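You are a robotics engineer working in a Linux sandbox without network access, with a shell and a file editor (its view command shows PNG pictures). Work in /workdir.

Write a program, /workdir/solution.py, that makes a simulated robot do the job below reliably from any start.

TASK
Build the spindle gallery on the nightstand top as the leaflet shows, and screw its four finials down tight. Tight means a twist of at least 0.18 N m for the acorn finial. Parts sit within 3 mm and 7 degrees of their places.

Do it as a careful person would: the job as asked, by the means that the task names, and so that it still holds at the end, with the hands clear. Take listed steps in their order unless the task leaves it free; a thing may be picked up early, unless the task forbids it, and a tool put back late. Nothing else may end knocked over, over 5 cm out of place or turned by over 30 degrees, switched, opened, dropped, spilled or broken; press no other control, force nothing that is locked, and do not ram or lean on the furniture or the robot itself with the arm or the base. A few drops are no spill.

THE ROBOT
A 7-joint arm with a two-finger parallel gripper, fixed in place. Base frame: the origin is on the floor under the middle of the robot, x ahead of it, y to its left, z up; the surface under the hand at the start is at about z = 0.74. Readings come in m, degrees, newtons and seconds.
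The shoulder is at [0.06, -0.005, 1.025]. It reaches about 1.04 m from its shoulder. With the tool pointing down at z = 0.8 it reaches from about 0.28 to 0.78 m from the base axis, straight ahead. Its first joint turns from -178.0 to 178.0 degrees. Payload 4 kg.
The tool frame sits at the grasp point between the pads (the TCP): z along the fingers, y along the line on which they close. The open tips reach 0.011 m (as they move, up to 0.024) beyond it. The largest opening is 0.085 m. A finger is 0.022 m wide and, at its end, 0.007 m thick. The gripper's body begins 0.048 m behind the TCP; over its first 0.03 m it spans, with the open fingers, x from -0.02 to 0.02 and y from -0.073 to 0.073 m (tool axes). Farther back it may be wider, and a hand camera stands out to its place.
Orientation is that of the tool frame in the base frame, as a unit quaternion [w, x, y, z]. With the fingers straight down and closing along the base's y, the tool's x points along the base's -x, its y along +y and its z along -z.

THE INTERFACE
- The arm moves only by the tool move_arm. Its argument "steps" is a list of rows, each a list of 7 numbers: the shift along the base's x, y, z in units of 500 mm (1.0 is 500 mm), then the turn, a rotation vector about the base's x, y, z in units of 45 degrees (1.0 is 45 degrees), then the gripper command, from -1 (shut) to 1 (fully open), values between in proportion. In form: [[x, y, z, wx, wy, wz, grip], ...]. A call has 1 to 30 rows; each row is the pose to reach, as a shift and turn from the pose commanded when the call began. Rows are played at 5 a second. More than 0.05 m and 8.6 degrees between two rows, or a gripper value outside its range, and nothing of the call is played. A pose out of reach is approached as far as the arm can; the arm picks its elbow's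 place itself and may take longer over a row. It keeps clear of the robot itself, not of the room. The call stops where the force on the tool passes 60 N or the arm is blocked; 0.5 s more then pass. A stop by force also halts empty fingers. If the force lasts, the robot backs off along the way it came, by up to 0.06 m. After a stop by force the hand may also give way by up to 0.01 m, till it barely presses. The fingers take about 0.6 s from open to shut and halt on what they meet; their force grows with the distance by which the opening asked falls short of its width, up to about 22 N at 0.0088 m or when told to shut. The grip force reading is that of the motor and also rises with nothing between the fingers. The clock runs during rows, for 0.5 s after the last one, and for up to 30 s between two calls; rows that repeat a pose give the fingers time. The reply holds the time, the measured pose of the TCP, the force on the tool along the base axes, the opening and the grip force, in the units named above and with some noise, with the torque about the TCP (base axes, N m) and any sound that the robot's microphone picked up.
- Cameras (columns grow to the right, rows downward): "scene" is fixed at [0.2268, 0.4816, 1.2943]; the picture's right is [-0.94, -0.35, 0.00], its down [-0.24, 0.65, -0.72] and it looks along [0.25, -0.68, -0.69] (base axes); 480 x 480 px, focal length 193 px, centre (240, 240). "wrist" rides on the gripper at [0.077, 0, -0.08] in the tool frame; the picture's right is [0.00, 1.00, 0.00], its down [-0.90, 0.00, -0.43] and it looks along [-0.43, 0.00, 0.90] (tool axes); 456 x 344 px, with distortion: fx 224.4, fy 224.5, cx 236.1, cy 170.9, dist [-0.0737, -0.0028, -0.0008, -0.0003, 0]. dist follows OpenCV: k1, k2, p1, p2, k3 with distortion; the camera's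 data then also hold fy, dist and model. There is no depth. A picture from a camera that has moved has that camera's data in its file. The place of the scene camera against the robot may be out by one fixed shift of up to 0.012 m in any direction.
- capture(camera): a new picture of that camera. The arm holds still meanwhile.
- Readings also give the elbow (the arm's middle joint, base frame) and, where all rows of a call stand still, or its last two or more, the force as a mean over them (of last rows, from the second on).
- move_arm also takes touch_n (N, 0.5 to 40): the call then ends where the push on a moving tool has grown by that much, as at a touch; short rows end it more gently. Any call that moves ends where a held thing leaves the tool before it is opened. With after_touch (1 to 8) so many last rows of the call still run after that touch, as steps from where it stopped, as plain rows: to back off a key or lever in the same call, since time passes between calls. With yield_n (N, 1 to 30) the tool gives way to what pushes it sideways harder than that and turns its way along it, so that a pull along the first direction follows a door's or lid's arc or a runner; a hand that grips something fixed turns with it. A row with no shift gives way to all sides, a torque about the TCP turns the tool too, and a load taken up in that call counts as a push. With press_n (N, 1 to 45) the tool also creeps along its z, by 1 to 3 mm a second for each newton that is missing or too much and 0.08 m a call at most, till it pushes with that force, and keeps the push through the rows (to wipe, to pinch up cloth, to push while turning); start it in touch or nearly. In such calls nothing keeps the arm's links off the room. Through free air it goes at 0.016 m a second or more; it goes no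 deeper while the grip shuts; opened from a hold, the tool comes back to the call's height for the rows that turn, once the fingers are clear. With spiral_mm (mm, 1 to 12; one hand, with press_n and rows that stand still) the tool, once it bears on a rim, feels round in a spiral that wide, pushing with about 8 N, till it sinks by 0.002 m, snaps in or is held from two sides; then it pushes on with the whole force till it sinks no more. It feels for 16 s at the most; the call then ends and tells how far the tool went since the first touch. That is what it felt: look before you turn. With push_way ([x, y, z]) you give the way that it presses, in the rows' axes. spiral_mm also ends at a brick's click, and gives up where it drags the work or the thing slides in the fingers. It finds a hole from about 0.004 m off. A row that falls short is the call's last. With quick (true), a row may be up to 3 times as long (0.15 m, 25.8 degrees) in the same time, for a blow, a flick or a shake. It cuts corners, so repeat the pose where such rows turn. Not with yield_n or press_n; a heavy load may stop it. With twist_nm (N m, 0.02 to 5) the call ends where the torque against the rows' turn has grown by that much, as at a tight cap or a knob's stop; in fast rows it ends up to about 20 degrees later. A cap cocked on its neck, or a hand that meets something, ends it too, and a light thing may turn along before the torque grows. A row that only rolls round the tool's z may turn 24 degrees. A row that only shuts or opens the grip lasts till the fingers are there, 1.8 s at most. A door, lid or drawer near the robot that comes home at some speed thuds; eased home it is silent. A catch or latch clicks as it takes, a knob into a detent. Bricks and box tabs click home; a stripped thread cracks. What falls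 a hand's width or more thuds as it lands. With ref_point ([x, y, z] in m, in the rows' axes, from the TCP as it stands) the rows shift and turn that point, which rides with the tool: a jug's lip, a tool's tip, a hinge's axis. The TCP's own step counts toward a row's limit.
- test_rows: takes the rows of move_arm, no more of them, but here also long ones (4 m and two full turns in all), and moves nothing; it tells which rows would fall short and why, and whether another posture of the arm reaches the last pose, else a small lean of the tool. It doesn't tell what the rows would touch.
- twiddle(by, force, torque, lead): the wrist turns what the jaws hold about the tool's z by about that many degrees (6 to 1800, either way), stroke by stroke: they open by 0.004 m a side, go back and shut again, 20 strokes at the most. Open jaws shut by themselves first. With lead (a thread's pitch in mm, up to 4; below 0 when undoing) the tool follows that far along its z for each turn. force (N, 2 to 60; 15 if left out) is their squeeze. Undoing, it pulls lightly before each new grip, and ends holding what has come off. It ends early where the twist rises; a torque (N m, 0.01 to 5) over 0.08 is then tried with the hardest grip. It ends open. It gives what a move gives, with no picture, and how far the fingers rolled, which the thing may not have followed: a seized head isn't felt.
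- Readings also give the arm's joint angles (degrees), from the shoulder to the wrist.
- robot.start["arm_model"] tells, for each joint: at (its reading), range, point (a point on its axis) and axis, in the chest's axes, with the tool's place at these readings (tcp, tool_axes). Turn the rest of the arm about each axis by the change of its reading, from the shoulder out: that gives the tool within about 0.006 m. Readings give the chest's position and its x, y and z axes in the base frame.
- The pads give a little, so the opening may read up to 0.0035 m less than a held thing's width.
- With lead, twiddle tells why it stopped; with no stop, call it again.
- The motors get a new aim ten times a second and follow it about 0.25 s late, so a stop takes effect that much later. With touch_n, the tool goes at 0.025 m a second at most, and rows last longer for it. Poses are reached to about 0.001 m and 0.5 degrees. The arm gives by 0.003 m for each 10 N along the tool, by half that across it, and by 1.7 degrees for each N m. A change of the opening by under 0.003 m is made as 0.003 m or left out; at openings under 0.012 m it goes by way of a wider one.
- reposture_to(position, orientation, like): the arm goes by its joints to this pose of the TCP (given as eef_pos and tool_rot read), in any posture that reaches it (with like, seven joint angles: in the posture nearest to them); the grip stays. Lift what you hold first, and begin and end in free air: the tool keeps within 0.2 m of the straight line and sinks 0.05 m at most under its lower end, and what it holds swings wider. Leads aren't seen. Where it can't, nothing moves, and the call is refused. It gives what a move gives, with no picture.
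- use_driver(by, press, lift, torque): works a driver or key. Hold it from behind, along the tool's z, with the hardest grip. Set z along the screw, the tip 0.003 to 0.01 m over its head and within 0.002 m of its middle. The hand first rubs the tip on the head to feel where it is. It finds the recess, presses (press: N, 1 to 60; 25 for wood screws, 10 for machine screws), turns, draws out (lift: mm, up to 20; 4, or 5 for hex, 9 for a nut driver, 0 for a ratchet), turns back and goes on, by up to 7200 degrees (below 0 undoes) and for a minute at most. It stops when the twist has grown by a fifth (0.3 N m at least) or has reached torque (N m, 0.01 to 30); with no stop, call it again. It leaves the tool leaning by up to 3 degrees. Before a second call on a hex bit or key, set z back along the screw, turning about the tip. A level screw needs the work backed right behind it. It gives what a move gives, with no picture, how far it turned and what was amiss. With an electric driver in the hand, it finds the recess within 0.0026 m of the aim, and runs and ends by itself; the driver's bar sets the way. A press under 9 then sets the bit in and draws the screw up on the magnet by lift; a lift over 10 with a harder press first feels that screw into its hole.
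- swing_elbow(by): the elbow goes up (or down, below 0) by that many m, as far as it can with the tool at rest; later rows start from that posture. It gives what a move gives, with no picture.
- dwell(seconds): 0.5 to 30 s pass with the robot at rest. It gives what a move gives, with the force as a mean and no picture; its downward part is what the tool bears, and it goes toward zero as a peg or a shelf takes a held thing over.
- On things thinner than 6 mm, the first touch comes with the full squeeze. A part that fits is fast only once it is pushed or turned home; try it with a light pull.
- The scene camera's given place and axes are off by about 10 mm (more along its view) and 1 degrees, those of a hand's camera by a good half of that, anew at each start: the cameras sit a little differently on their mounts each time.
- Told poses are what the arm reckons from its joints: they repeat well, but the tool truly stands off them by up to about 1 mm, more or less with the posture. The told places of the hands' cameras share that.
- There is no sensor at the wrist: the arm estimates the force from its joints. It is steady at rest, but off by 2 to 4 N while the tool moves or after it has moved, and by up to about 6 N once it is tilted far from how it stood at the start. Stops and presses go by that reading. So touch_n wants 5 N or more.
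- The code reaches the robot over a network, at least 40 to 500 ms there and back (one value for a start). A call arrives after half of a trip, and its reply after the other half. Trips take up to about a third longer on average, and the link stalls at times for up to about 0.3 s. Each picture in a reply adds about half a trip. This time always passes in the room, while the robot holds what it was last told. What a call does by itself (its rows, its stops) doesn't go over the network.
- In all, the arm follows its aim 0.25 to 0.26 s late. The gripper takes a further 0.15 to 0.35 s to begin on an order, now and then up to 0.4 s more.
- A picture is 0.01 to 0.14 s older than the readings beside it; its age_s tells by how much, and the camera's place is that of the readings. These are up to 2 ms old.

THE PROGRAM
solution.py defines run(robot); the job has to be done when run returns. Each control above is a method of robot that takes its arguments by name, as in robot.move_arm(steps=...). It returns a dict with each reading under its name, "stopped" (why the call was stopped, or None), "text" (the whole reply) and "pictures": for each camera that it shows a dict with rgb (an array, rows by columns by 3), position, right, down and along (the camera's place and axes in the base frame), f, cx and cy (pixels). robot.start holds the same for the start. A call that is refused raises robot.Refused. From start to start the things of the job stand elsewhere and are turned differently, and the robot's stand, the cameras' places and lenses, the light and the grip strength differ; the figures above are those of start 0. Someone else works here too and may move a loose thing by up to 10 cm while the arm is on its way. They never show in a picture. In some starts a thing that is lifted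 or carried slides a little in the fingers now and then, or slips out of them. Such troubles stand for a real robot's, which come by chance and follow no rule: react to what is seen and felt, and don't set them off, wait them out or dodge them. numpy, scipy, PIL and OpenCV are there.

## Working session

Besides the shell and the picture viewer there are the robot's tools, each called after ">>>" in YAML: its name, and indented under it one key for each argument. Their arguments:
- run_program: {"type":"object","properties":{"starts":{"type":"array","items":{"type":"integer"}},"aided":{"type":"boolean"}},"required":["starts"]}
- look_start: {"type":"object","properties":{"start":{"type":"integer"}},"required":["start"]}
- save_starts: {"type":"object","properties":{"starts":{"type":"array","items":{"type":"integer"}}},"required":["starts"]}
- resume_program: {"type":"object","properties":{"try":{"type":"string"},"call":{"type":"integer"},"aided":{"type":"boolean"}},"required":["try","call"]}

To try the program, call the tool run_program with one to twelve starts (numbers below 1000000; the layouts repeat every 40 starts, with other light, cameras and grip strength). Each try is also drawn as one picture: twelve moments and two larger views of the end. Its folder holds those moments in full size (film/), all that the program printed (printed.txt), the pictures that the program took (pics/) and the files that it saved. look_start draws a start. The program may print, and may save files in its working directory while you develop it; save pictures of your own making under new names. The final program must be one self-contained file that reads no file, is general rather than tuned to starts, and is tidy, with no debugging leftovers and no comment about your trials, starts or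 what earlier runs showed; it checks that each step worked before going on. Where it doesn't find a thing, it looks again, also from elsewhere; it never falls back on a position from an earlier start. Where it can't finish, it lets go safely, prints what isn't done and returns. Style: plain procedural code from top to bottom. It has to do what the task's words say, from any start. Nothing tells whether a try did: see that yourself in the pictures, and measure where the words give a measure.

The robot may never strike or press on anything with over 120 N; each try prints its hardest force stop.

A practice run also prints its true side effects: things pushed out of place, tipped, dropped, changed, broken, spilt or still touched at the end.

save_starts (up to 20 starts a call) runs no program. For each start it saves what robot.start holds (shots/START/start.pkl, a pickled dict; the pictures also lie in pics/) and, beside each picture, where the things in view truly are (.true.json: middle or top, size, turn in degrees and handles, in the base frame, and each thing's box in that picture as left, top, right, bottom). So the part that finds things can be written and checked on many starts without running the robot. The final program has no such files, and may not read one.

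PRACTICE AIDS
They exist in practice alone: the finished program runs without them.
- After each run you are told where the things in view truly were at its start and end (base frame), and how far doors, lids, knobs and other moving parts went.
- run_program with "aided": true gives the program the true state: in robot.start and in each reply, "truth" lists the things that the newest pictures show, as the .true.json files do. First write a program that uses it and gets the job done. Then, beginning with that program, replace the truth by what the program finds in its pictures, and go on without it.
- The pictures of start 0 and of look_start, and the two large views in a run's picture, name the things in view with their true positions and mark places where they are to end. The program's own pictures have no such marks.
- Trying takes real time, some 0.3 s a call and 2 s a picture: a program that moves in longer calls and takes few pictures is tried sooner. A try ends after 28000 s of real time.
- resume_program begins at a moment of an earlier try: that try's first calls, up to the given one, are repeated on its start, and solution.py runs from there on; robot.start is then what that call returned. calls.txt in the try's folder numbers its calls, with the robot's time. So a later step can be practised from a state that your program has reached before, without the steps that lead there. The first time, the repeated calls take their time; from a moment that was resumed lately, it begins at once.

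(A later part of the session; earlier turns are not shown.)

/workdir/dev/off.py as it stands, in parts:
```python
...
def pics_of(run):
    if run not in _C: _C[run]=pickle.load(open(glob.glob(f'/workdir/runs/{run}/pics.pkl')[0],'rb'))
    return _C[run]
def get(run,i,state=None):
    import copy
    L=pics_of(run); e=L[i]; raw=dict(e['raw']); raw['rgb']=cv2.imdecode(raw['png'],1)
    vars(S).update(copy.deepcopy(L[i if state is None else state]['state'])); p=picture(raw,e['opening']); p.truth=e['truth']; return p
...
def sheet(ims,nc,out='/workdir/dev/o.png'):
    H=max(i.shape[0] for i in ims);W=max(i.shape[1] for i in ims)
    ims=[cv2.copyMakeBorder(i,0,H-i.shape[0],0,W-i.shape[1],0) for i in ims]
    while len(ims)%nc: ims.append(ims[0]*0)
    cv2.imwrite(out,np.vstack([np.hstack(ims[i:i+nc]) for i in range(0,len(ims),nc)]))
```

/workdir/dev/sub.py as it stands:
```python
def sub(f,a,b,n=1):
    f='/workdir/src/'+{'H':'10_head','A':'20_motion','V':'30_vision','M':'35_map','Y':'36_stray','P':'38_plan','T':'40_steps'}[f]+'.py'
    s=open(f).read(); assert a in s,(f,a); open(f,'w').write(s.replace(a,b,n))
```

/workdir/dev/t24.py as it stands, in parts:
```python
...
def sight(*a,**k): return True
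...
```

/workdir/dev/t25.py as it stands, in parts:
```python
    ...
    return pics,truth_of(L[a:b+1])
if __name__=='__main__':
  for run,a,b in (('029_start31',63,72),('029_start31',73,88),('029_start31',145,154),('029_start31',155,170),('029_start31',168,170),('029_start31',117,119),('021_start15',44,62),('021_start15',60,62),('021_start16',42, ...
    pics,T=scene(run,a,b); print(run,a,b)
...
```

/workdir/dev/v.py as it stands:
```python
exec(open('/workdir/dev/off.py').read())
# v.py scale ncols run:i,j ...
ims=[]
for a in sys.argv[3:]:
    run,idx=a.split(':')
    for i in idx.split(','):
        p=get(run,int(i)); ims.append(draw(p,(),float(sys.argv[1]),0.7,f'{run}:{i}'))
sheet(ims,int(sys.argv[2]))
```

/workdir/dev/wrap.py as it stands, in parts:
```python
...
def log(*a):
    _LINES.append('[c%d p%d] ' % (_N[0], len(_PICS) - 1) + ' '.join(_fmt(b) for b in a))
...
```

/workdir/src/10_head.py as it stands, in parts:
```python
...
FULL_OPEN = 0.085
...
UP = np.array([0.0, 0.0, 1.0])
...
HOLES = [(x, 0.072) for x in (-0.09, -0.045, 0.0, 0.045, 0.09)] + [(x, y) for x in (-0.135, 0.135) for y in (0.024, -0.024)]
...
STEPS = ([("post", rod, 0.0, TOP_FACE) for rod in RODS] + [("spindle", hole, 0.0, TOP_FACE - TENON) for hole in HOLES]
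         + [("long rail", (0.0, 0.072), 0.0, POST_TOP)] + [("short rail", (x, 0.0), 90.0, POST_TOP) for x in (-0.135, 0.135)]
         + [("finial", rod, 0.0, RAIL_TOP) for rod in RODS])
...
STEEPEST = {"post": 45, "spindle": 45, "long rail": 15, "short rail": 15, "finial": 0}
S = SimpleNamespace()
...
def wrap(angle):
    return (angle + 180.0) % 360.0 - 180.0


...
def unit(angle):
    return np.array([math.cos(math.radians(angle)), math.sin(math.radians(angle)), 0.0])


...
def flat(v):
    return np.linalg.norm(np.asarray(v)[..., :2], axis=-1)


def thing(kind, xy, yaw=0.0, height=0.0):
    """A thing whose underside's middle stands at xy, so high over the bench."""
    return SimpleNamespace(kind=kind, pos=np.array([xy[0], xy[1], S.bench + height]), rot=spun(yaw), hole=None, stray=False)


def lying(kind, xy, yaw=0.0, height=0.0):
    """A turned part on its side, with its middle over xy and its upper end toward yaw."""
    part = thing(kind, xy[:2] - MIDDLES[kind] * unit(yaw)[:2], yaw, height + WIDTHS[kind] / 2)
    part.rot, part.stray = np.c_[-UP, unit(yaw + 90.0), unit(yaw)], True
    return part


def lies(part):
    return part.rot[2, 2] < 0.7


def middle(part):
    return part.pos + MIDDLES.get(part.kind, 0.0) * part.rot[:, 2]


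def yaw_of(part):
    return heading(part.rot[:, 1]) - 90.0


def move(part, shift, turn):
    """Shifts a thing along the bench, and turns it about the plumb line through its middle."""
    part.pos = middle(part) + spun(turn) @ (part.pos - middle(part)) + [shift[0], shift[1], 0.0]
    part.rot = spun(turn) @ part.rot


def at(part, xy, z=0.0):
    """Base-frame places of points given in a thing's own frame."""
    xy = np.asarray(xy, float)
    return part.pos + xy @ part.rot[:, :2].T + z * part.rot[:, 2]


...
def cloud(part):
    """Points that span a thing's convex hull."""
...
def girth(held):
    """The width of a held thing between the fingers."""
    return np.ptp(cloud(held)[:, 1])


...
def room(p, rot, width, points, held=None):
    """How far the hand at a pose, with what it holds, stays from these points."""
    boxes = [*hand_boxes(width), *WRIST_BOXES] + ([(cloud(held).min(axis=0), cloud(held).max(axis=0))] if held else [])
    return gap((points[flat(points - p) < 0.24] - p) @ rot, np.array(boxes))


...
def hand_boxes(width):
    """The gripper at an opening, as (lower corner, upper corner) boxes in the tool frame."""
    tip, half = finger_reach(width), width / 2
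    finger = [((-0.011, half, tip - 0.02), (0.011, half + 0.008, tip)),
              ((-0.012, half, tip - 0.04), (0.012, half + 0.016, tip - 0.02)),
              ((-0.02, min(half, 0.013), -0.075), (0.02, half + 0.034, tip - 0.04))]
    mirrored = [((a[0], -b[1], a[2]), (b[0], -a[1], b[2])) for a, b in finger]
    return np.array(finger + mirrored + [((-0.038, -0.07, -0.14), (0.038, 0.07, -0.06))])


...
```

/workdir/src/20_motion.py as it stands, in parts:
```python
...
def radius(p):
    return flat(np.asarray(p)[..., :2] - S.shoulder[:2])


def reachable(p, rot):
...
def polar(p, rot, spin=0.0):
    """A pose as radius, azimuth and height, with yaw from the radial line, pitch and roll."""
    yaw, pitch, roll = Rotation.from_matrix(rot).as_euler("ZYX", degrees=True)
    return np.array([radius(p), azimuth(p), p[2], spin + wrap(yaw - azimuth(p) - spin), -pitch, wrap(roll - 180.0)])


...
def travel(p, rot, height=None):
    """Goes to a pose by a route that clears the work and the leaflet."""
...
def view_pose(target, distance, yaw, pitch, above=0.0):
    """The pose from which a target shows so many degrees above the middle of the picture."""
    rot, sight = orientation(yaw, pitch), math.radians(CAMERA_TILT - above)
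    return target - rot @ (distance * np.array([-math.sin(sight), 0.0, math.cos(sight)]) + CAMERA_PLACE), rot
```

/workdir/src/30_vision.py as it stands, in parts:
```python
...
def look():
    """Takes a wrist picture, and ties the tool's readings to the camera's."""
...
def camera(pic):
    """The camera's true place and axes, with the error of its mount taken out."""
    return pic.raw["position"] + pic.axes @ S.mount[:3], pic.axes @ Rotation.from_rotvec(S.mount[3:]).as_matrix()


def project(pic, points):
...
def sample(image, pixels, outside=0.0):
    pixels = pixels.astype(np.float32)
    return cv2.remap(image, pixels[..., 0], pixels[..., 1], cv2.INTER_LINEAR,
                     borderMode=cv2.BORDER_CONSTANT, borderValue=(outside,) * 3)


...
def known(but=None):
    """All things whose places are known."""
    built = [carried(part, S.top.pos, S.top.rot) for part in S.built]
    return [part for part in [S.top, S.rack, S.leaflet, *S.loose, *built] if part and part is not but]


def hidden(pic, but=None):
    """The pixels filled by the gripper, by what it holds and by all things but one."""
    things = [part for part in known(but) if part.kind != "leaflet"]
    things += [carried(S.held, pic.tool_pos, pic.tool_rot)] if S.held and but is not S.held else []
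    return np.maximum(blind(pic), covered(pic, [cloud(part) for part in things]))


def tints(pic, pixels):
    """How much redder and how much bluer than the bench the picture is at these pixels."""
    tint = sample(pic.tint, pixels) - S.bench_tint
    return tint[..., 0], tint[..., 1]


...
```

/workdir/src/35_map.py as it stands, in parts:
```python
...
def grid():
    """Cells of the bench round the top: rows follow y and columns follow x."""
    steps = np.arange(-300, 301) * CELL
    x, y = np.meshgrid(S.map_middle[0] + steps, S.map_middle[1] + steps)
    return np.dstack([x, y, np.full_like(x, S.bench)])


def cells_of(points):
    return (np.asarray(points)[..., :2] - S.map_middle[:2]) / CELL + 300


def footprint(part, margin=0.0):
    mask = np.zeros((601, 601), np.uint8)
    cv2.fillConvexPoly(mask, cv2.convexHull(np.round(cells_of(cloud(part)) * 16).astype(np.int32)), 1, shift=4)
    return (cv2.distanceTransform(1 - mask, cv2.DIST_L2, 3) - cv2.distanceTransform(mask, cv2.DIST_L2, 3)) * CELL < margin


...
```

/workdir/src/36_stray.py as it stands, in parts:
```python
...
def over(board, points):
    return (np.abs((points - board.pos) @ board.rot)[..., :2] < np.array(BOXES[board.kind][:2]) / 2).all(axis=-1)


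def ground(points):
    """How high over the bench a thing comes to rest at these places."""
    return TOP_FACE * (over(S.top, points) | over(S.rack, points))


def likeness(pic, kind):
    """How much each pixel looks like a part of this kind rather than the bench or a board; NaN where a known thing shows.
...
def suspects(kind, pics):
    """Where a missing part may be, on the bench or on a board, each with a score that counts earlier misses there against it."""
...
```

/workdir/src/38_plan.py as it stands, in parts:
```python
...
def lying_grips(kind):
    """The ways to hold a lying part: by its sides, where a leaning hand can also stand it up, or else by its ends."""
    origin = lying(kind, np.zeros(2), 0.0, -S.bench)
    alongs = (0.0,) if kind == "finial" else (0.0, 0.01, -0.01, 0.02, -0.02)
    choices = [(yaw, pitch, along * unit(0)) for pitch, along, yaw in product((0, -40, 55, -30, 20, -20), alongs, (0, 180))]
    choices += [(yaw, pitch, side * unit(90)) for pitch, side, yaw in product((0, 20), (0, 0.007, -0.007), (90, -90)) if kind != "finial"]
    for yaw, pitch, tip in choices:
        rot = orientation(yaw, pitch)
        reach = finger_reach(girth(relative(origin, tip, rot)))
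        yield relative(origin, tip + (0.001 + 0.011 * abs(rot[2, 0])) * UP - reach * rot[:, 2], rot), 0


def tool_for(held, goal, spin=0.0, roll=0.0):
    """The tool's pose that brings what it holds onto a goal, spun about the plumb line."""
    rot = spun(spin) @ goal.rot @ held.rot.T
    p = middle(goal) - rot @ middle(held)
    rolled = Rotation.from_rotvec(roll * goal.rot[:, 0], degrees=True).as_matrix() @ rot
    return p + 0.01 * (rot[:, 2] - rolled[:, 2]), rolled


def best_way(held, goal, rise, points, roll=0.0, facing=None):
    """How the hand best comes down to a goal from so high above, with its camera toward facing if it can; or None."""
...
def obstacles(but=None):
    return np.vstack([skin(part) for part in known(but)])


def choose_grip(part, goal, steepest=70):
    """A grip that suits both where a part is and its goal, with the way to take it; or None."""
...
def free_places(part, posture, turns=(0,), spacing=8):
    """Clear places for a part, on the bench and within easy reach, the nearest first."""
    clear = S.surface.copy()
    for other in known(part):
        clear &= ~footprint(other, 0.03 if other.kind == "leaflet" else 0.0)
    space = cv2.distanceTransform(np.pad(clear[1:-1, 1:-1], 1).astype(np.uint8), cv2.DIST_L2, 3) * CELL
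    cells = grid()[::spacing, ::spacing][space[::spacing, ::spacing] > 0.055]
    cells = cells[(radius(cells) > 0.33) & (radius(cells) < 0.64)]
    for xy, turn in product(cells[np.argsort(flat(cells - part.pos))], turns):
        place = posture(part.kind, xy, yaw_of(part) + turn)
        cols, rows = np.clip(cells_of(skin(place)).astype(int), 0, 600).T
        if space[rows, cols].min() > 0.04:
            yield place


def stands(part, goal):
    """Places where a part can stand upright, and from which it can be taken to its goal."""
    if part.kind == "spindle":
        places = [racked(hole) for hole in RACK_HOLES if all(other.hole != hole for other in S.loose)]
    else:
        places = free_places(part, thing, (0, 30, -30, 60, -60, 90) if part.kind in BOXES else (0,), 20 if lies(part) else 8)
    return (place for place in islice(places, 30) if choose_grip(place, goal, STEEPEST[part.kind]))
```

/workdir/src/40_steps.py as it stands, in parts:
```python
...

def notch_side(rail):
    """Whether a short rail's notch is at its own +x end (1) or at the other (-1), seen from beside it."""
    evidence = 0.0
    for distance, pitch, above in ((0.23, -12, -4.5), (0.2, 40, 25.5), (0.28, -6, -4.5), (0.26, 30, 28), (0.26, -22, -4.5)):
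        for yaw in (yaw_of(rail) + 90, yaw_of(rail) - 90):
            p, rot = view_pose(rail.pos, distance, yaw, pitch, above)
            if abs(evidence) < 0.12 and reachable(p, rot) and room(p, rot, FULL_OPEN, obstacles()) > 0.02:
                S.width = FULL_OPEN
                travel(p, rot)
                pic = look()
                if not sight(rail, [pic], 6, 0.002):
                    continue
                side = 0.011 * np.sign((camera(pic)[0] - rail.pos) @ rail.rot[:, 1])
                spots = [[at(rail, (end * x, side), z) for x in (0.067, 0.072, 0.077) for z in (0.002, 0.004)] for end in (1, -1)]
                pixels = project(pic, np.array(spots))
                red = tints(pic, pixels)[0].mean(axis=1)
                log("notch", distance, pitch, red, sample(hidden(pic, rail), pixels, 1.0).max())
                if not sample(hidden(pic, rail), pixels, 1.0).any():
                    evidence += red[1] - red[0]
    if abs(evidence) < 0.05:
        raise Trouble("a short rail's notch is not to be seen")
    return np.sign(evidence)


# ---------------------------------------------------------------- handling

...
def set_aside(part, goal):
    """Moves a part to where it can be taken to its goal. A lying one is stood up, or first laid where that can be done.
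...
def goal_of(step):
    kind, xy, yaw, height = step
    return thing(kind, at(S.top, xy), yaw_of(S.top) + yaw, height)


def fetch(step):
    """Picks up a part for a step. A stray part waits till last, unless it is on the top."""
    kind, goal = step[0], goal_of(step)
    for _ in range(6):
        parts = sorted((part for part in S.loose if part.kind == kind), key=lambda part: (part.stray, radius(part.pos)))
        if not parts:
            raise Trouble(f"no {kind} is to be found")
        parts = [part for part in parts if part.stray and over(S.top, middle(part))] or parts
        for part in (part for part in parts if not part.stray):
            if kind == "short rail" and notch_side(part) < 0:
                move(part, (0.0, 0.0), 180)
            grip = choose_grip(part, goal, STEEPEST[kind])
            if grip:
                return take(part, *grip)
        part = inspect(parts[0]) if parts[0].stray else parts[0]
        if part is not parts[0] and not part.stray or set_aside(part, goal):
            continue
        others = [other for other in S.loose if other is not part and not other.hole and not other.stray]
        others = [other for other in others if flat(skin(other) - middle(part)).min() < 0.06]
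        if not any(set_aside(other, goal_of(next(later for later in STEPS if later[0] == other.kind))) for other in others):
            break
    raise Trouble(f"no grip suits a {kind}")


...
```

```bash
cd /workdir && cat dev/sub.py && cat > /tmp/e1.py <<'EOF'
exec(open('/workdir/dev/sub.py').read())
s=open('/workdir/src/40_steps.py').read()
a=s.index('def notch_side(rail):'); b=s.index('# ---------------------------------------------------------------- handling')
s=s[:a]+'''def side_views(rail):
    """The poses from which the wrist camera sees a rail's side."""
    points = obstacles()
    views = ((0.23, -12, -4.5), (0.2, 40, 25.5), (0.28, -6, -4.5), (0.26, 30, 28), (0.26, -22, -4.5), (0.29, 42, 25.5))
    for skew, (distance, pitch, above), side in product((0, 20, -20, 35, -35), views, (90, -90)):
        p, rot = view_pose(rail.pos, distance, yaw_of(rail) + side + skew, pitch, above)
        if reachable(p, rot) and room(p, rot, FULL_OPEN, points) > 0.02:
            yield p, rot


def find_notch(rail):
    """Looks at a short rail from beside it, and sets its x toward its notched end. Returns whether the notch showed."""
    evidence, S.width = 0.0, FULL_OPEN
    for p, rot in islice(side_views(rail), 8):
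        travel(p, rot)
        pic = look()
        if sight(rail, [pic], 6, 0.002):
            side = 0.011 * np.sign((camera(pic)[0] - rail.pos) @ rail.rot[:, 1])
            spots = [[at(rail, (end * x, side), z) for x in (0.067, 0.072, 0.077) for z in (0.002, 0.004)] for end in (1, -1)]
            pixels = project(pic, np.array(spots))
            red = tints(pic, pixels)[0].mean(axis=1)
            log("notch", polar(p, rot), red, sample(hidden(pic, rail), pixels, 1.0).max())
            if not sample(hidden(pic, rail), pixels, 1.0).any():
                evidence += red[1] - red[0]
        if abs(evidence) > 0.12:
            break
    move(rail, (0.0, 0.0), 180 * (evidence < 0))
    return abs(evidence) > 0.08


'''+s[b:]
open('/workdir/src/40_steps.py','w').write(s)
sub('T','''            if kind == "short rail" and notch_side(part) < 0:
                move(part, (0.0, 0.0), 180)
            grip = choose_grip(part, goal, STEEPEST[kind])
''','''            grip = (kind != "short rail" or find_notch(part)) and choose_grip(part, goal, STEEPEST[kind])
''')
EOF
python3 /tmp/e1.py; cat dev/t24.py | head -60; grep -hE "notch " runs/0*/log.txt | awk '{$1="";$2="";print}' | cut -c1-60 | sort | uniq -c | sort -k3 | head -70
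```

```text
def sub(f,a,b,n=1):
    f='/workdir/src/'+{'H':'10_head','A':'20_motion','V':'30_vision','M':'35_map','Y':'36_stray','P':'38_plan','T':'40_steps'}[f]+'.py'
    s=open(f).read(); assert a in s,(f,a); open(f,'w').write(s.replace(a,b,n))
exec(open('/workdir/dev/t20.py').read().split("if __name__")[0])
import copy
def take(part,held,way):
    p,rot=tool_for(held,part,way.spin,way.roll); print('   take',middle(part)*1000,'lies' if lies(part) else '',polar(p,rot),'free %.1f w %.1f'%(way.free*1000,way.width*1000),'t %.1f'%(time.time()-t0)); S.held=held; S.loose=[q for q in S.loose if q is not part]
def put_down(place):
    way=best_way(S.held,place,0.02,obstacles()); p,rot=tool_for(S.held,place,way.spin); print('   put ',middle(place)*1000,place.hole,'lies' if lies(place) else '',polar(p,rot),'free %.1f'%(way.free*1000)); S.held=None; move(place,(0,0),way.spin); S.loose.append(place)
def inspect(q): return q
def sight(*a,**k): return True
for s,items in ((15,[('spindle',0.403,0.543,-5),('spindle',0.555,0.466,42),('post',0.618,-0.014,82),('finial',0.618,-0.014,0),('finial',0.618,-0.014,180)]),(16,[('spindle',0.508,0.254,80),('spindle',0.512,0.357,139),('spindle',0.434,0.052,176)]),(17,[('spindle',0.234,0.491,133),('spindle',0.162,0.702,146)])):
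    run=f'021_start{s}'; L=pics_of(run); n=len(L)
    for kind,x,y,yaw in items:
      for bare in ((1,0) if kind=='spindle' else (1,)):
        get(run,n-1); S.surface=L[-1]['surface']; S.misses=[]
        for q in [S.top,S.rack,S.leaflet,*S.loose]: q.stray=False
        S.loose=[q for q in S.loose if q.kind!=kind or not bare]
        S.built=[thing(k,xy,yw,h-S.bench) for k,xy,yw,h in STEPS[:{'spindle':12 if bare else 6,'post':3,'finial':16}[kind]]]
        xy=np.array([x,y]); q=lying(kind,xy,yaw,ground(np.r_[xy,0])); S.loose.append(q); t0=time.time()
        print(s,kind,x,y,'bare' if bare else 'full')
        try: fetch(STEPS[len(S.built)])
        except Trouble as e: print('   ',e,time.time()-t0)
      1   notch 0.2 40 -1 -39.5 [-0.01 0.36] 0
      1   notch 0.2 40 -1 -39.5 [0.01 0.37] 0
      1   notch 0.2 40 1 -39.5 [0.02 0.28] 0
      1   notch 0.2 40 1 -39.5 [0.03 0.42] 0
      1   notch 0.2 40 1 -39.5 [0.05 0.29] 0
      1   notch 0.2 40 1 -39.5 [0.05 0.33] 0
      1   notch 0.2 40 1 -39.5 [0.35 0. ] 0
      1   notch 0.2 40 1 -39.5 [0.38 0.34] 1
      1   notch 0.2 40 1 -39.5 [0.4 0.33] 1
      1   notch 0.2 40 [0.36 0.36] 0
      1   notch 0.23 -12 [ 0.32 -0.01] 0
      1   notch 0.23 -12 [ 0.34 -0.03] 0
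      1   notch 0.23 -12 [ 0.37 -0.01] 0
      1   notch 0.23 -12 [-0. 0.24] 0
      1   notch 0.23 -12 [-0. 0.31] 0
      1   notch 0.23 -12 [-0. 0.33] 0
      1   notch 0.23 -12 [-0.01 0.3 ] 0
      1   notch 0.23 -12 [-0.01 0.34] 0
      1   notch 0.23 -12 [-0.01 0.36] 0
      1   notch 0.23 -12 [-0.01 0.38] 0
      1   notch 0.23 -12 [-0.02 0.28] 0
      1   notch 0.23 -12 [-0.02 0.34] 0
      1   notch 0.23 -12 [-0.03 0.27] 0
      1   notch 0.23 -12 [-0.04 0.21] 0
      1   notch 0.23 -12 [0. 0.39] 0
      1   notch 0.23 -12 [0.01 0.31] 0
      1   notch 0.23 -12 [0.02 0.23] 0
      2   notch 0.23 -12 [0.02 0.29] 0
      1   notch 0.23 -12 [0.02 0.31] 0
      1   notch 0.23 -12 [0.02 0.34] 0
      1   notch 0.23 -12 [0.02 0.38] 0
      1   notch 0.23 -12 [0.03 0.24] 0
      1   notch 0.23 -12 [0.03 0.3 ] 0
      1   notch 0.23 -12 [0.03 0.32] 0
      2   notch 0.23 -12 [0.03 0.33] 0
      1   notch 0.23 -12 [0.03 0.38] 0
      1   notch 0.23 -12 [0.04 0.24] 0
      1   notch 0.23 -12 [0.04 0.27] 0
      1   notch 0.23 -12 [0.04 0.28] 0
      1   notch 0.23 -12 [0.04 0.3 ] 0
      1   notch 0.23 -12 [0.07 0.3 ] 0
      1   notch 0.23 -12 [0.1 0.39] 0
      1   notch 0.23 -12 [0.25 0.03] 0
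      1   notch 0.23 -12 [0.27 0. ] 0
      1   notch 0.23 -12 [0.28 0.02] 0
      1   notch 0.23 -12 [0.29 0.03] 1
      1   notch 0.23 -12 [0.29 0.04] 0
      1   notch 0.23 -12 [0.3 0.06] 0
      1   notch 0.23 -12 [0.3 0.28] 0
      1   notch 0.23 -12 [0.32 0.01] 0
      1   notch 0.23 -12 [0.33 0.01] 0
      1   notch 0.23 -12 [0.34 0. ] 0
      1   notch 0.23 -12 [0.36 0.35] 0
      1   notch 0.23 -12 [0.37 0. ] 0
      1   notch 0.26 -22 [0.37 0.32] 0
      1   notch 0.26 30 [0.27 0.33] 0
      1   notch 0.28 -6 [0.22 0.22] 0
      1   notch 0.28 -6 [0.31 0.28] 0
      9   TROUBLE a short rail's notch is not to be seen
```

```bash
cd /workdir && cat > /tmp/e2.py <<'EOF'
exec(open('/workdir/dev/sub.py').read())
sub('P','''    cells = cells[(radius(cells) > 0.33) & (radius(cells) < 0.64)]
''','''    cells = cells[(radius(cells) > 0.33) & (radius(cells) < 0.64) & (flat(cells - part.pos) > 0.04)]
''')
sub('P','''    return (place for place in islice(places, 30) if choose_grip(place, goal, STEEPEST[part.kind]))
''','''    places = (place for place in places if part.kind != "short rail" or any(side_views(place)))
    return (place for place in islice(places, 30) if choose_grip(place, goal, STEEPEST[part.kind]))
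''')
s=open('/workdir/src/40_steps.py').read()
a=s.index('def side_views(rail):'); b=s.index('def find_notch(rail):')
blk=s[a:b]; open('/workdir/src/40_steps.py','w').write(s[:a]+s[b:])
sub('P','def stands(part, goal):', blk+'def stands(part, goal):')
sub('P','''    points = obstacles()
    views = ((0.23''','''    points = obstacles(rail)
    views = ((0.23''')
EOF
python3 /tmp/e2.py; cat > /tmp/t1.py <<'EOF'
exec(open('/workdir/dev/off.py').read())
get('030_start58',63); S.surface=pics_of('030_start58')[63]['surface']
r=[q for q in S.loose if q.kind=='short rail'][0]
for p,rot in side_views(r): print(polar(p,rot))
t0=time.time()
S.loose.remove(r)
for pl in islice(stands(r,goal_of(STEPS[15])),3): print(pl.pos,yaw_of(pl),time.time()-t0, bool(choose_grip(r,pl)))
EOF
python3 /tmp/t1.py; grep -E "INJECT|LOST|TROUBLE|truth|inspect|found .*stray" runs/029_start38/log.txt | head -24 | cut -c1-140;  grep -E "INJECT|LOST|TROUBLE|truth|inspect|found .*stray" runs/029_start3/log.txt | head -24 | cut -c1-140; python3 dev/v.py 1.4 3 029_start38:90,91,92 029_start3:67,68,69
```

```text
[   0.61   26.06    0.85 -144.53  -12.     -0.  ]
[   0.59   25.06    0.9  -143.54   -6.     -0.  ]
[ 0.52 19.42  0.85 42.1  30.    0.  ]
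[   0.57   23.64    0.85 -142.12  -22.      0.  ]
[   0.62   24.96    0.85 -128.43  -12.     -0.  ]
[   0.61   23.65    0.9  -127.12   -6.      0.  ]
[ 0.56 16.53  0.85 59.99 30.    0.  ]
[   0.59   21.8     0.85 -125.28  -22.      0.  ]
[ 0.54 13.66  0.84 62.86 42.    0.  ]
[  0.6   31.47   0.85 155.05 -12.     0.  ]
[  0.58  32.2    0.9  154.32  -6.     0.  ]
[  0.56  33.25   0.85 153.27 -22.     0.  ]
[0.6  0.31 0.74] -168.47768047282673 0.195220947265625 True
[0.6  0.31 0.74] 71.52231952717332 0.23269271850585938 True
[0.6  0.29 0.74] -168.47768047282673 1.0071966648101807 True
[c74 p22] INJECT post 1
[c74 p22] LOST post [500.96   0.43 925.14] 0 155.1
[c74 p22] TROUBLE in put_in a post slipped out of the fingers
[c79 p22] TROUBLE a post is not in its place
[c142 p37] INJECT post 2
[c142 p37] LOST post [ 534.46 -110.13  860.35] 0 273.2
[c142 p37] TROUBLE a post slipped out of the fingers
[c163 p47] truth short rail [440. -28. 748.] -27 0
[c233 p55] INJECT spindle 4
[c233 p55] LOST spindle [554.89 314.33 841.75] 0 447.8
[c233 p55] TROUBLE in put_in a spindle slipped out of the fingers
[c238 p55] TROUBLE a spindle is not in its place
[c262 p65] found spindle [594.7  354.89 746.55] 0.556 lying stray
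[c262 p65] truth spindle [593. 354. 747.] -168.0 90
[c262 p65] truth short rail [440. -28. 748.] -27 0
[c484 p92] inspect spindle [594.7  353.69 746.55] -258.4 0.735 lying 3
[c484 p92] TROUBLE no grip suits a spindle
[c504 p102] found spindle [594.7  355.29 746.55] 0.558 lying stray
[c504 p102] truth spindle [593. 354. 747.] -168.0 90
[c504 p102] truth short rail [440. -28. 748.] -27 0
[c511 p105] inspect spindle [594.7  354.09 746.55] -258.4 0.738 lying 3
[c511 p105] TROUBLE no grip suits a spindle
[c531 p115] found spindle [593.9  355.69 746.55] 0.554 lying stray
[c531 p115] truth spindle [593. 354. 747.] -168.0 90
[c160 p32] INJECT spindle 4
[c160 p32] LOST spindle [274.89 667.04 897.61] 0 344.6
[c160 p32] TROUBLE in put_in a spindle slipped out of the fingers
[c165 p32] TROUBLE a spindle is not in its place
[c189 p42] found spindle [272.35 720.71 746.55] 0.451 lying stray
[c189 p42] truth spindle [278. 714. 757.] 106.0 115
[c396 p69] inspect spindle [276.35 715.51 746.55] 26.3 0.568 lying 3
[c396 p69] TROUBLE no grip suits a spindle
[c416 p79] truth spindle [279. 714. 756.] 107.0 115
[c450 p95] found spindle [272.85 725.51 746.55] 0.517 lying stray
[c450 p95] truth spindle [279. 714. 756.] 107.0 115
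[c456 p98] inspect spindle [277.65 716.71 746.55] 20 0.472 lying 3
[c456 p98] TROUBLE no grip suits a spindle
[c476 p108] truth spindle [279. 714. 756.] 107.0 115
[c510 p124] found spindle [273.15 725.51 746.55] 0.514 lying stray
[c510 p124] truth spindle [279. 714. 756.] 107.0 115
[c516 p127] inspect spindle [276.75 716.31 746.55] 21.3 0.511 lying 3
[c516 p127] TROUBLE no grip suits a spindle
[c536 p137] truth spindle [279. 714. 756.] 107.0 115
[c570 p153] found spindle [272.85 725.51 746.55] 0.524 lying stray
[c570 p153] truth spindle [279. 714. 756.] 107.0 115
[c576 p156] inspect spindle [276.85 716.71 746.55] 21.3 0.496 lying 3
[c576 p156] TROUBLE no grip suits a spindle
[c596 p166] truth spindle [279. 714. 756.] 107.0 115
```

View /workdir/dev/o.png

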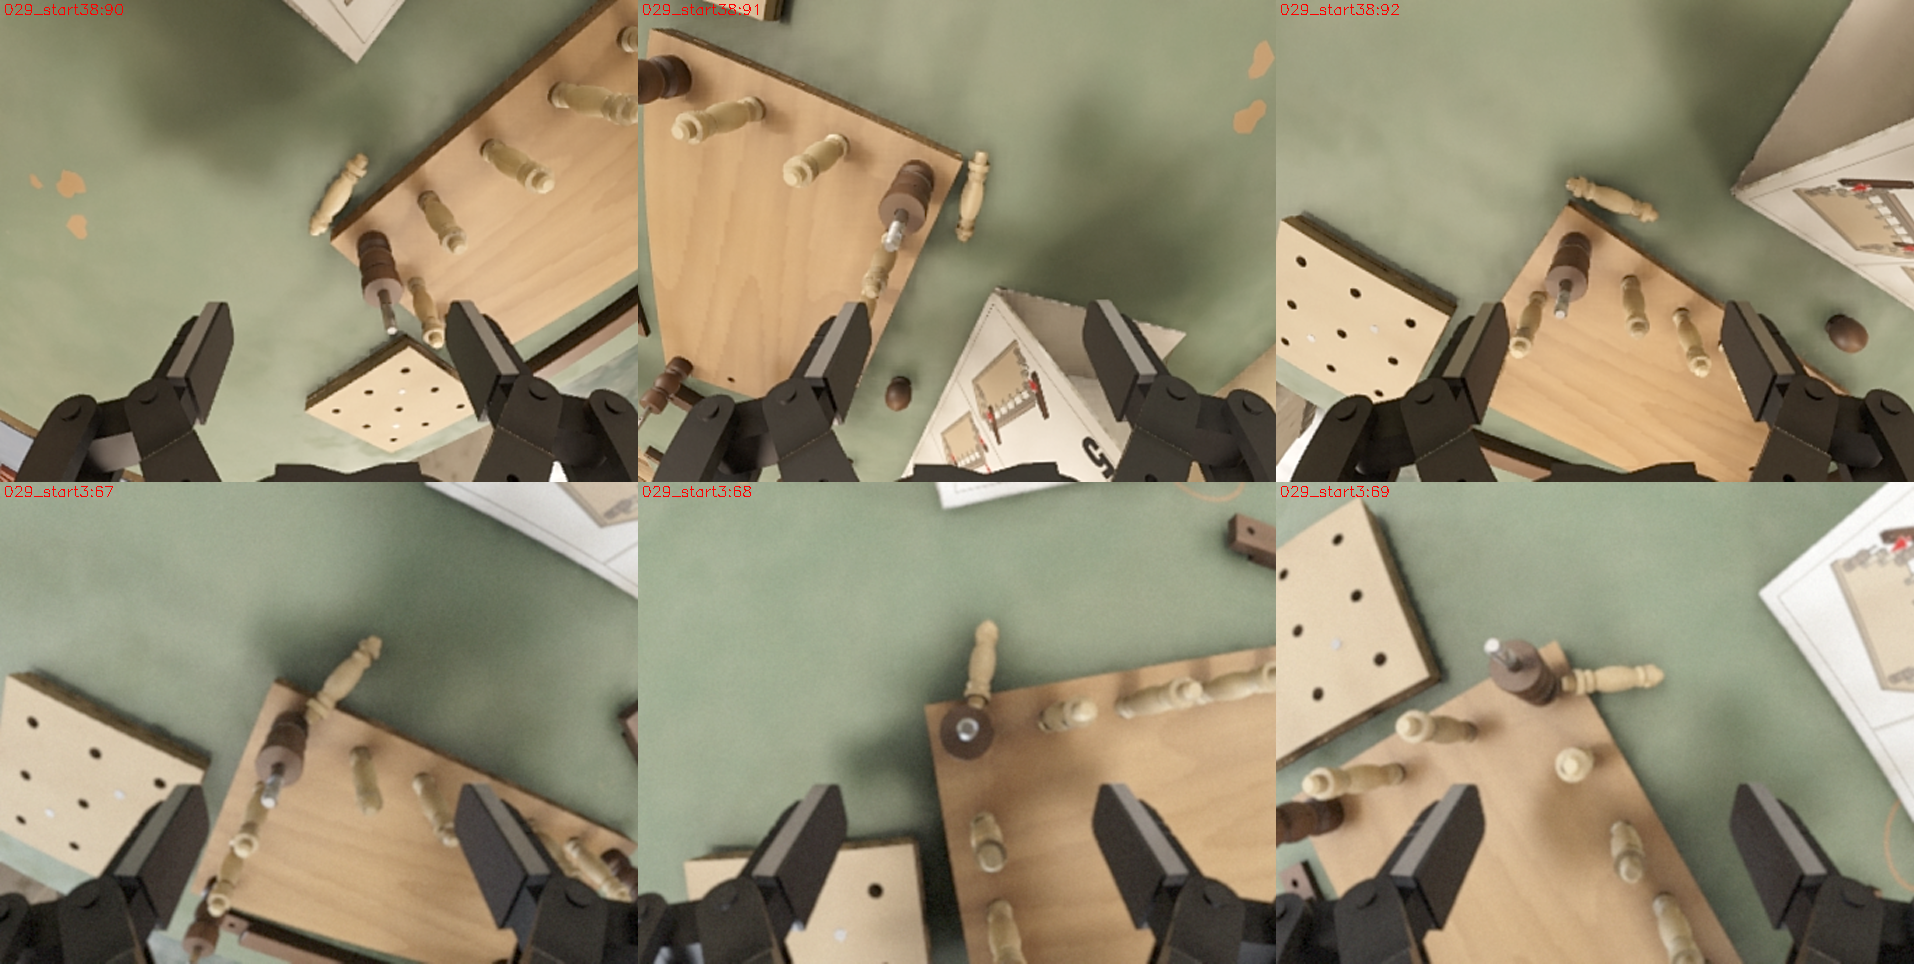

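```bash
cd /workdir && nproc && cat > /tmp/e3.py <<'EOF'
exec(open('/workdir/dev/sub.py').read())
sub('H','''    return np.array(finger + mirrored + [((-0.038, -0.07, -0.14), (0.038, 0.07, -0.06))])
''','''    body = [((-x, -y, -0.14), (x, y, z)) for x, y, z in ((0.02, 0.03, -0.048), (0.02, 0.07, -0.06), (0.038, 0.04, -0.078))]
    return np.array(finger + mirrored + body)
''')
EOF
cat > dev/t26.py <<'EOF'
exec(open('/workdir/dev/off.py').read())
import copy, multiprocessing as mp
RUNS=['030_start9','030_start41','030_start58','030_start60','029_start38','029_start3','029_start31','029_start29']
def state(run):
    L=pics_of(run); i=next(i for i,e in enumerate(L) if len(e['state']['loose'])>=19)
    get(run,i); S.surface=L[i]['surface']; S.misses=[]; S.held=None
def case(n):
    rng=np.random.default_rng(n); run=RUNS[n%len(RUNS)]; state(run)
    k=int(rng.integers(0,9)); S.built=[thing(c,xy,yw,h-S.bench) for c,xy,yw,h in STEPS[:4+k]]
    sp=[q for q in S.loose if q.kind=='spindle']; sp.sort(key=lambda q:radius(q.pos))
    S.loose=[q for q in S.loose if q.kind not in('post','spindle')]+sp[k+1:]
    while True:
        t=rng.uniform(); a=S.rack.pos*(1-t)+at(S.top,HOLES[k])*t
        xy=(a+rng.normal(0,0.06,3))[:2]; yaw=rng.uniform(0,360)
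        q=lying('spindle',xy,yaw,ground(np.r_[xy,0]))
        if rng.uniform()<0.5:
            # roll it until it meets something
            d=unit(yaw+90)*0.001; pts=obstacles(); pts=pts[(pts[:,2]>cloud(q)[:,2].min()+0.002)&(flat(pts-q.pos)<0.2)]
            for _ in range(int(rng.uniform(0,120))):
                loc=(pts-q.pos-d)@q.rot
                if ((np.abs(loc[:,1])<0.0068)&(loc[:,2]>0)&(loc[:,2]<0.063)).any(): break
                q.pos=q.pos+d
        g=ground(np.array([q.pos,q.pos+0.063*q.rot[:,2],middle(q)]))
        pts=obstacles(); pts=pts[pts[:,2]>cloud(q)[:,2].min()+0.002]; loc=(pts-q.pos)@q.rot
        c=cells_of(middle(q)).astype(int)
        if np.ptp(g)==0 and abs(cloud(q)[:,2].min()-S.bench-g[0])<0.002 and not ((np.abs(loc[:,1])<0.0062)&(loc[:,2]>0)&(loc[:,2]<0.063)).any() and S.surface[c[1],c[0]] and not footprint(S.leaflet)[c[1],c[0]]: break
    S.loose.append(q); return run,k,q
TR=[]
def take(part,held,way):
    TR.append('take'); S.held=held; S.loose=[q for q in S.loose if q is not part]
def put_down(place):
    way=best_way(S.held,place,0.02,obstacles()); TR.append('lay' if lies(place) else 'stand'); S.held=None; move(place,(0,0),way.spin); S.loose.append(place)
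def one(n):
    run,k,q=case(n); TR.clear(); t0=time.time(); goal=goal_of(STEPS[4+k]); m=middle(q); where='top' if over(S.top,m) else 'rack' if over(S.rack,m) else 'bench'
    loc=(m-S.top.pos)@S.top.rot; info=(run,k,where,np.round(loc[:2]*1000),round(wrap(yaw_of(q)-yaw_of(S.top))),round(float(radius(m)),2))
    ok=False
    for _ in range(4):
        if not set_aside(q,goal): break
        q=S.loose[-1]
        if not lies(q): ok=True; break
    return n,ok,list(TR),time.time()-t0,info
if __name__=='__main__':
    for r in RUNS: pics_of(r)
    with mp.Pool(int(sys.argv[2]) if len(sys.argv)>2 else 4) as P: R=P.map(one,range(int(sys.argv[1])),1)
    for w in ('top','rack','bench'):
        r=[x for x in R if x[4][2]==w]; print(w,sum(x[1] for x in r),'of',len(r),'time mean %.1f max %.1f'%(np.mean([x[3] for x in r]),max(x[3] for x in r)))
    for x in R:
        if not x[1]: print(x[0],x[2],'%.1f'%x[3],*x[4])
EOF
export OMP_NUM_THREADS=1 OPENBLAS_NUM_THREADS=1; time timeout 550 python3 dev/t26.py 96 $(nproc)
```

```text
2
top 47 of 50 time mean 3.6 max 29.8
rack 10 of 13 time mean 4.1 max 12.2
bench 32 of 33 time mean 4.3 max 26.9
2 [] 29.8 030_start58 7 top [-98.  32.] 30 0.66
20 [] 14.2 029_start38 8 top [-111.    9.] 118 0.55
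38 [] 26.9 029_start31 2 bench [-103.  102.] -175 0.6
43 [] 12.2 030_start60 4 rack [-265.  -33.] 42 0.51
46 [] 8.8 029_start31 4 rack [-278.  -93.] 117 0.55
79 [] 7.2 029_start29 0 rack [-230. -211.] -67 0.64
93 [] 17.7 029_start3 8 top [-114.   24.] 41 0.67
real	6m20.067s
user	6m17.987s
sys	0m0.874s
```

```bash
cd /workdir && python3 /tmp/e3.py && cat > /tmp/e4.py <<'EOF'
exec(open('/workdir/dev/sub.py').read())
sub('P','''    alongs = (0.0,) if kind == "finial" else (0.0, 0.01, -0.01, 0.02, -0.02)
    choices = [(yaw, pitch, along * unit(0)) for pitch, along, yaw in product((0, -40, 55, -30, 20, -20), alongs, (0, 180))]
    choices += [(yaw, pitch, side * unit(90)) for pitch, side, yaw in product((0, 20), (0, 0.007, -0.007), (90, -90)) if kind != "finial"]
''','''    alongs = {"finial": (0.0,), "post": (0.0, 0.01, -0.01, 0.02, -0.02)}.get(kind, (0.0, 0.007, -0.007, 0.014, -0.014, 0.021, -0.021, 0.028, -0.028))
    choices = [(yaw, pitch, along * unit(0)) for pitch, along, yaw in product((0, -40, 55, -30, 20, -20, 35, -10), alongs, (0, 180))]
    if kind != "finial":
        choices += [(yaw, pitch, side * unit(90)) for pitch, side, yaw in product((0, 15, -15, 30, -30), (0, 0.007, -0.007), (90, -90))]
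''')
EOF
python3 /tmp/e4.py; cat > dev/t27.py <<'EOF'
exec(open('/workdir/dev/t26.py').read().split("if __name__")[0])
def takes(q):
    pts=obstacles(q); out=[]
    for held,roll in lying_grips(q.kind):
        w=best_way(held,q,0.04,pts)
        if w: out.append((w.free,polar(*tool_for(held,q,w.spin)),girth(held)))
    return sorted(out,key=lambda x:-x[0])[:2]
def rep(q):
    t0=time.time(); T=takes(q); print('   ',[(round(f*1000,1),np.round(k[3:5]),round(g*1000)) for f,k,g in T],'%.1fs'%(time.time()-t0))
for n in (2,20,38,43,46,79,93):
    run,k,q=case(n); print(n); rep(q)
for run,i in (('029_start38',92),('029_start3',69)):
    get(run,i); S.surface=pics_of(run)[i]['surface']
    q=lying('spindle',np.array([0.5947,0.3537]),101.6) if i==92 else lying('spindle',np.array([0.27635,0.7155]),26.3)
    print(run); rep(q)
EOF
python3 dev/t27.py
```

```text
2
    [(np.float64(-0.9), array([91., -0.]), 13), (np.float64(-0.9), array([91., -0.]), 13)] 3.2s
20
    [(np.float64(-3.1), array([-13.,  20.]), 13), (np.float64(-3.1), array([-13.,  20.]), 13)] 1.2s
38
    [(np.float64(-3.1), array([ 67., -40.]), 13), (np.float64(-3.1), array([ 67., -40.]), 13)] 6.2s
43
    [(np.float64(-0.4), array([ 94., -30.]), 13), (np.float64(-0.4), array([93., -0.]), 13)] 1.6s
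46
    [(np.float64(-2.1), array([156., -20.]), 13), (np.float64(-2.1), array([156., -20.]), 13)] 1.0s
79
    [(np.float64(-4.4), array([-64.,  55.]), 13), (np.float64(-4.4), array([-64.,  55.]), 13)] 1.6s
93
    [(np.float64(-4.2), array([105.,  -0.]), 13), (np.float64(-4.2), array([105.,  -0.]), 13)] 1.5s
029_start38
    [(np.float64(11.9), array([158.,  15.]), 63), (np.float64(11.9), array([158.,  15.]), 63)] 5.8s
029_start3
    [(np.float64(-1.7), array([134., -10.]), 13), (np.float64(-1.7), array([134., -10.]), 13)] 3.7s
```

```bash
cd /workdir && cat > /tmp/t2.py <<'EOF'
exec(open('/workdir/dev/off.py').read())
ims=[]
for run in ['030_start9','030_start41','030_start58','030_start60','029_start31','029_start3']:
    L=pics_of(run); i=next(i for i,e in enumerate(L) if len(e['state']['loose'])>=19)
    pics=[get(run,j,i) for j in range(i-10,i)]; S.surface=L[i]['surface']; S.misses=[]; S.held=None
    places=grid()+0.0065*UP
    values=np.array([sample(likeness(p,'spindle'),project(p,places),np.nan) for p in pics])
    mean=np.nansum(values,axis=0)/(np.isfinite(values).sum(axis=0)+1)
    cl=mean>0.3
    for part in known(): cl&=~footprint(part,0.02)
    cl=cv2.dilate(cl.astype('u1'),np.ones((9,9)))>0
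    im=np.dstack([mean*255]*3).clip(0,255).astype('u1'); im[cl,2]=255; im[~S.surface,0]=120
    out=[]
    for kind in ('spindle','post','finial'):
        for sc,q in sorted(suspects(kind,pics),key=lambda x:-x[0])[:3]:
            c=cells_of(middle(q)).astype(int); cv2.circle(im,tuple(map(int,c)),6,(0,255,0),1); out.append('%s %.2f%s'%(kind[0],sc,'*' if cl[c[1],c[0]] else ''))
    print(run,out)
    ims.append(im[::-1].copy())
sheet(ims,3)
EOF
python3 /tmp/t2.py
```

```text
030_start9 ['s 0.31*', 's 0.29*', 's 0.28*', 'p 0.29*', 'p 0.29*', 'p 0.27*', 'f 0.23*', 'f 0.22*', 'f 0.21*']
030_start41 ['s 0.28*', 's 0.19*', 's 0.18*', 'p 0.19*', 'p 0.16*', 'p 0.15', 'f 0.24*', 'f 0.21*', 'f 0.16*']
030_start58 ['s 0.30*', 's 0.22*', 's 0.21*', 'p 0.21*', 'p 0.18*', 'p 0.15*', 'f 0.27*', 'f 0.20*', 'f 0.11']
030_start60 ['s 0.34*', 's 0.31*', 's 0.30*', 'p 0.31*', 'p 0.30*', 'p 0.28*', 'f 0.24*', 'f 0.24*', 'f 0.23*']
029_start31 ['s 0.38*', 's 0.33*', 's 0.32*', 'p 0.30*', 'p 0.29*', 'p 0.29*', 'f 0.32*', 'f 0.23*', 'f 0.23*']
029_start3 ['s 0.32*', 's 0.17*', 's 0.13*', 'p 0.24*', 'p 0.23*', 'p 0.21*', 'f 0.26*', 'f 0.25*', 'f 0.11']
```

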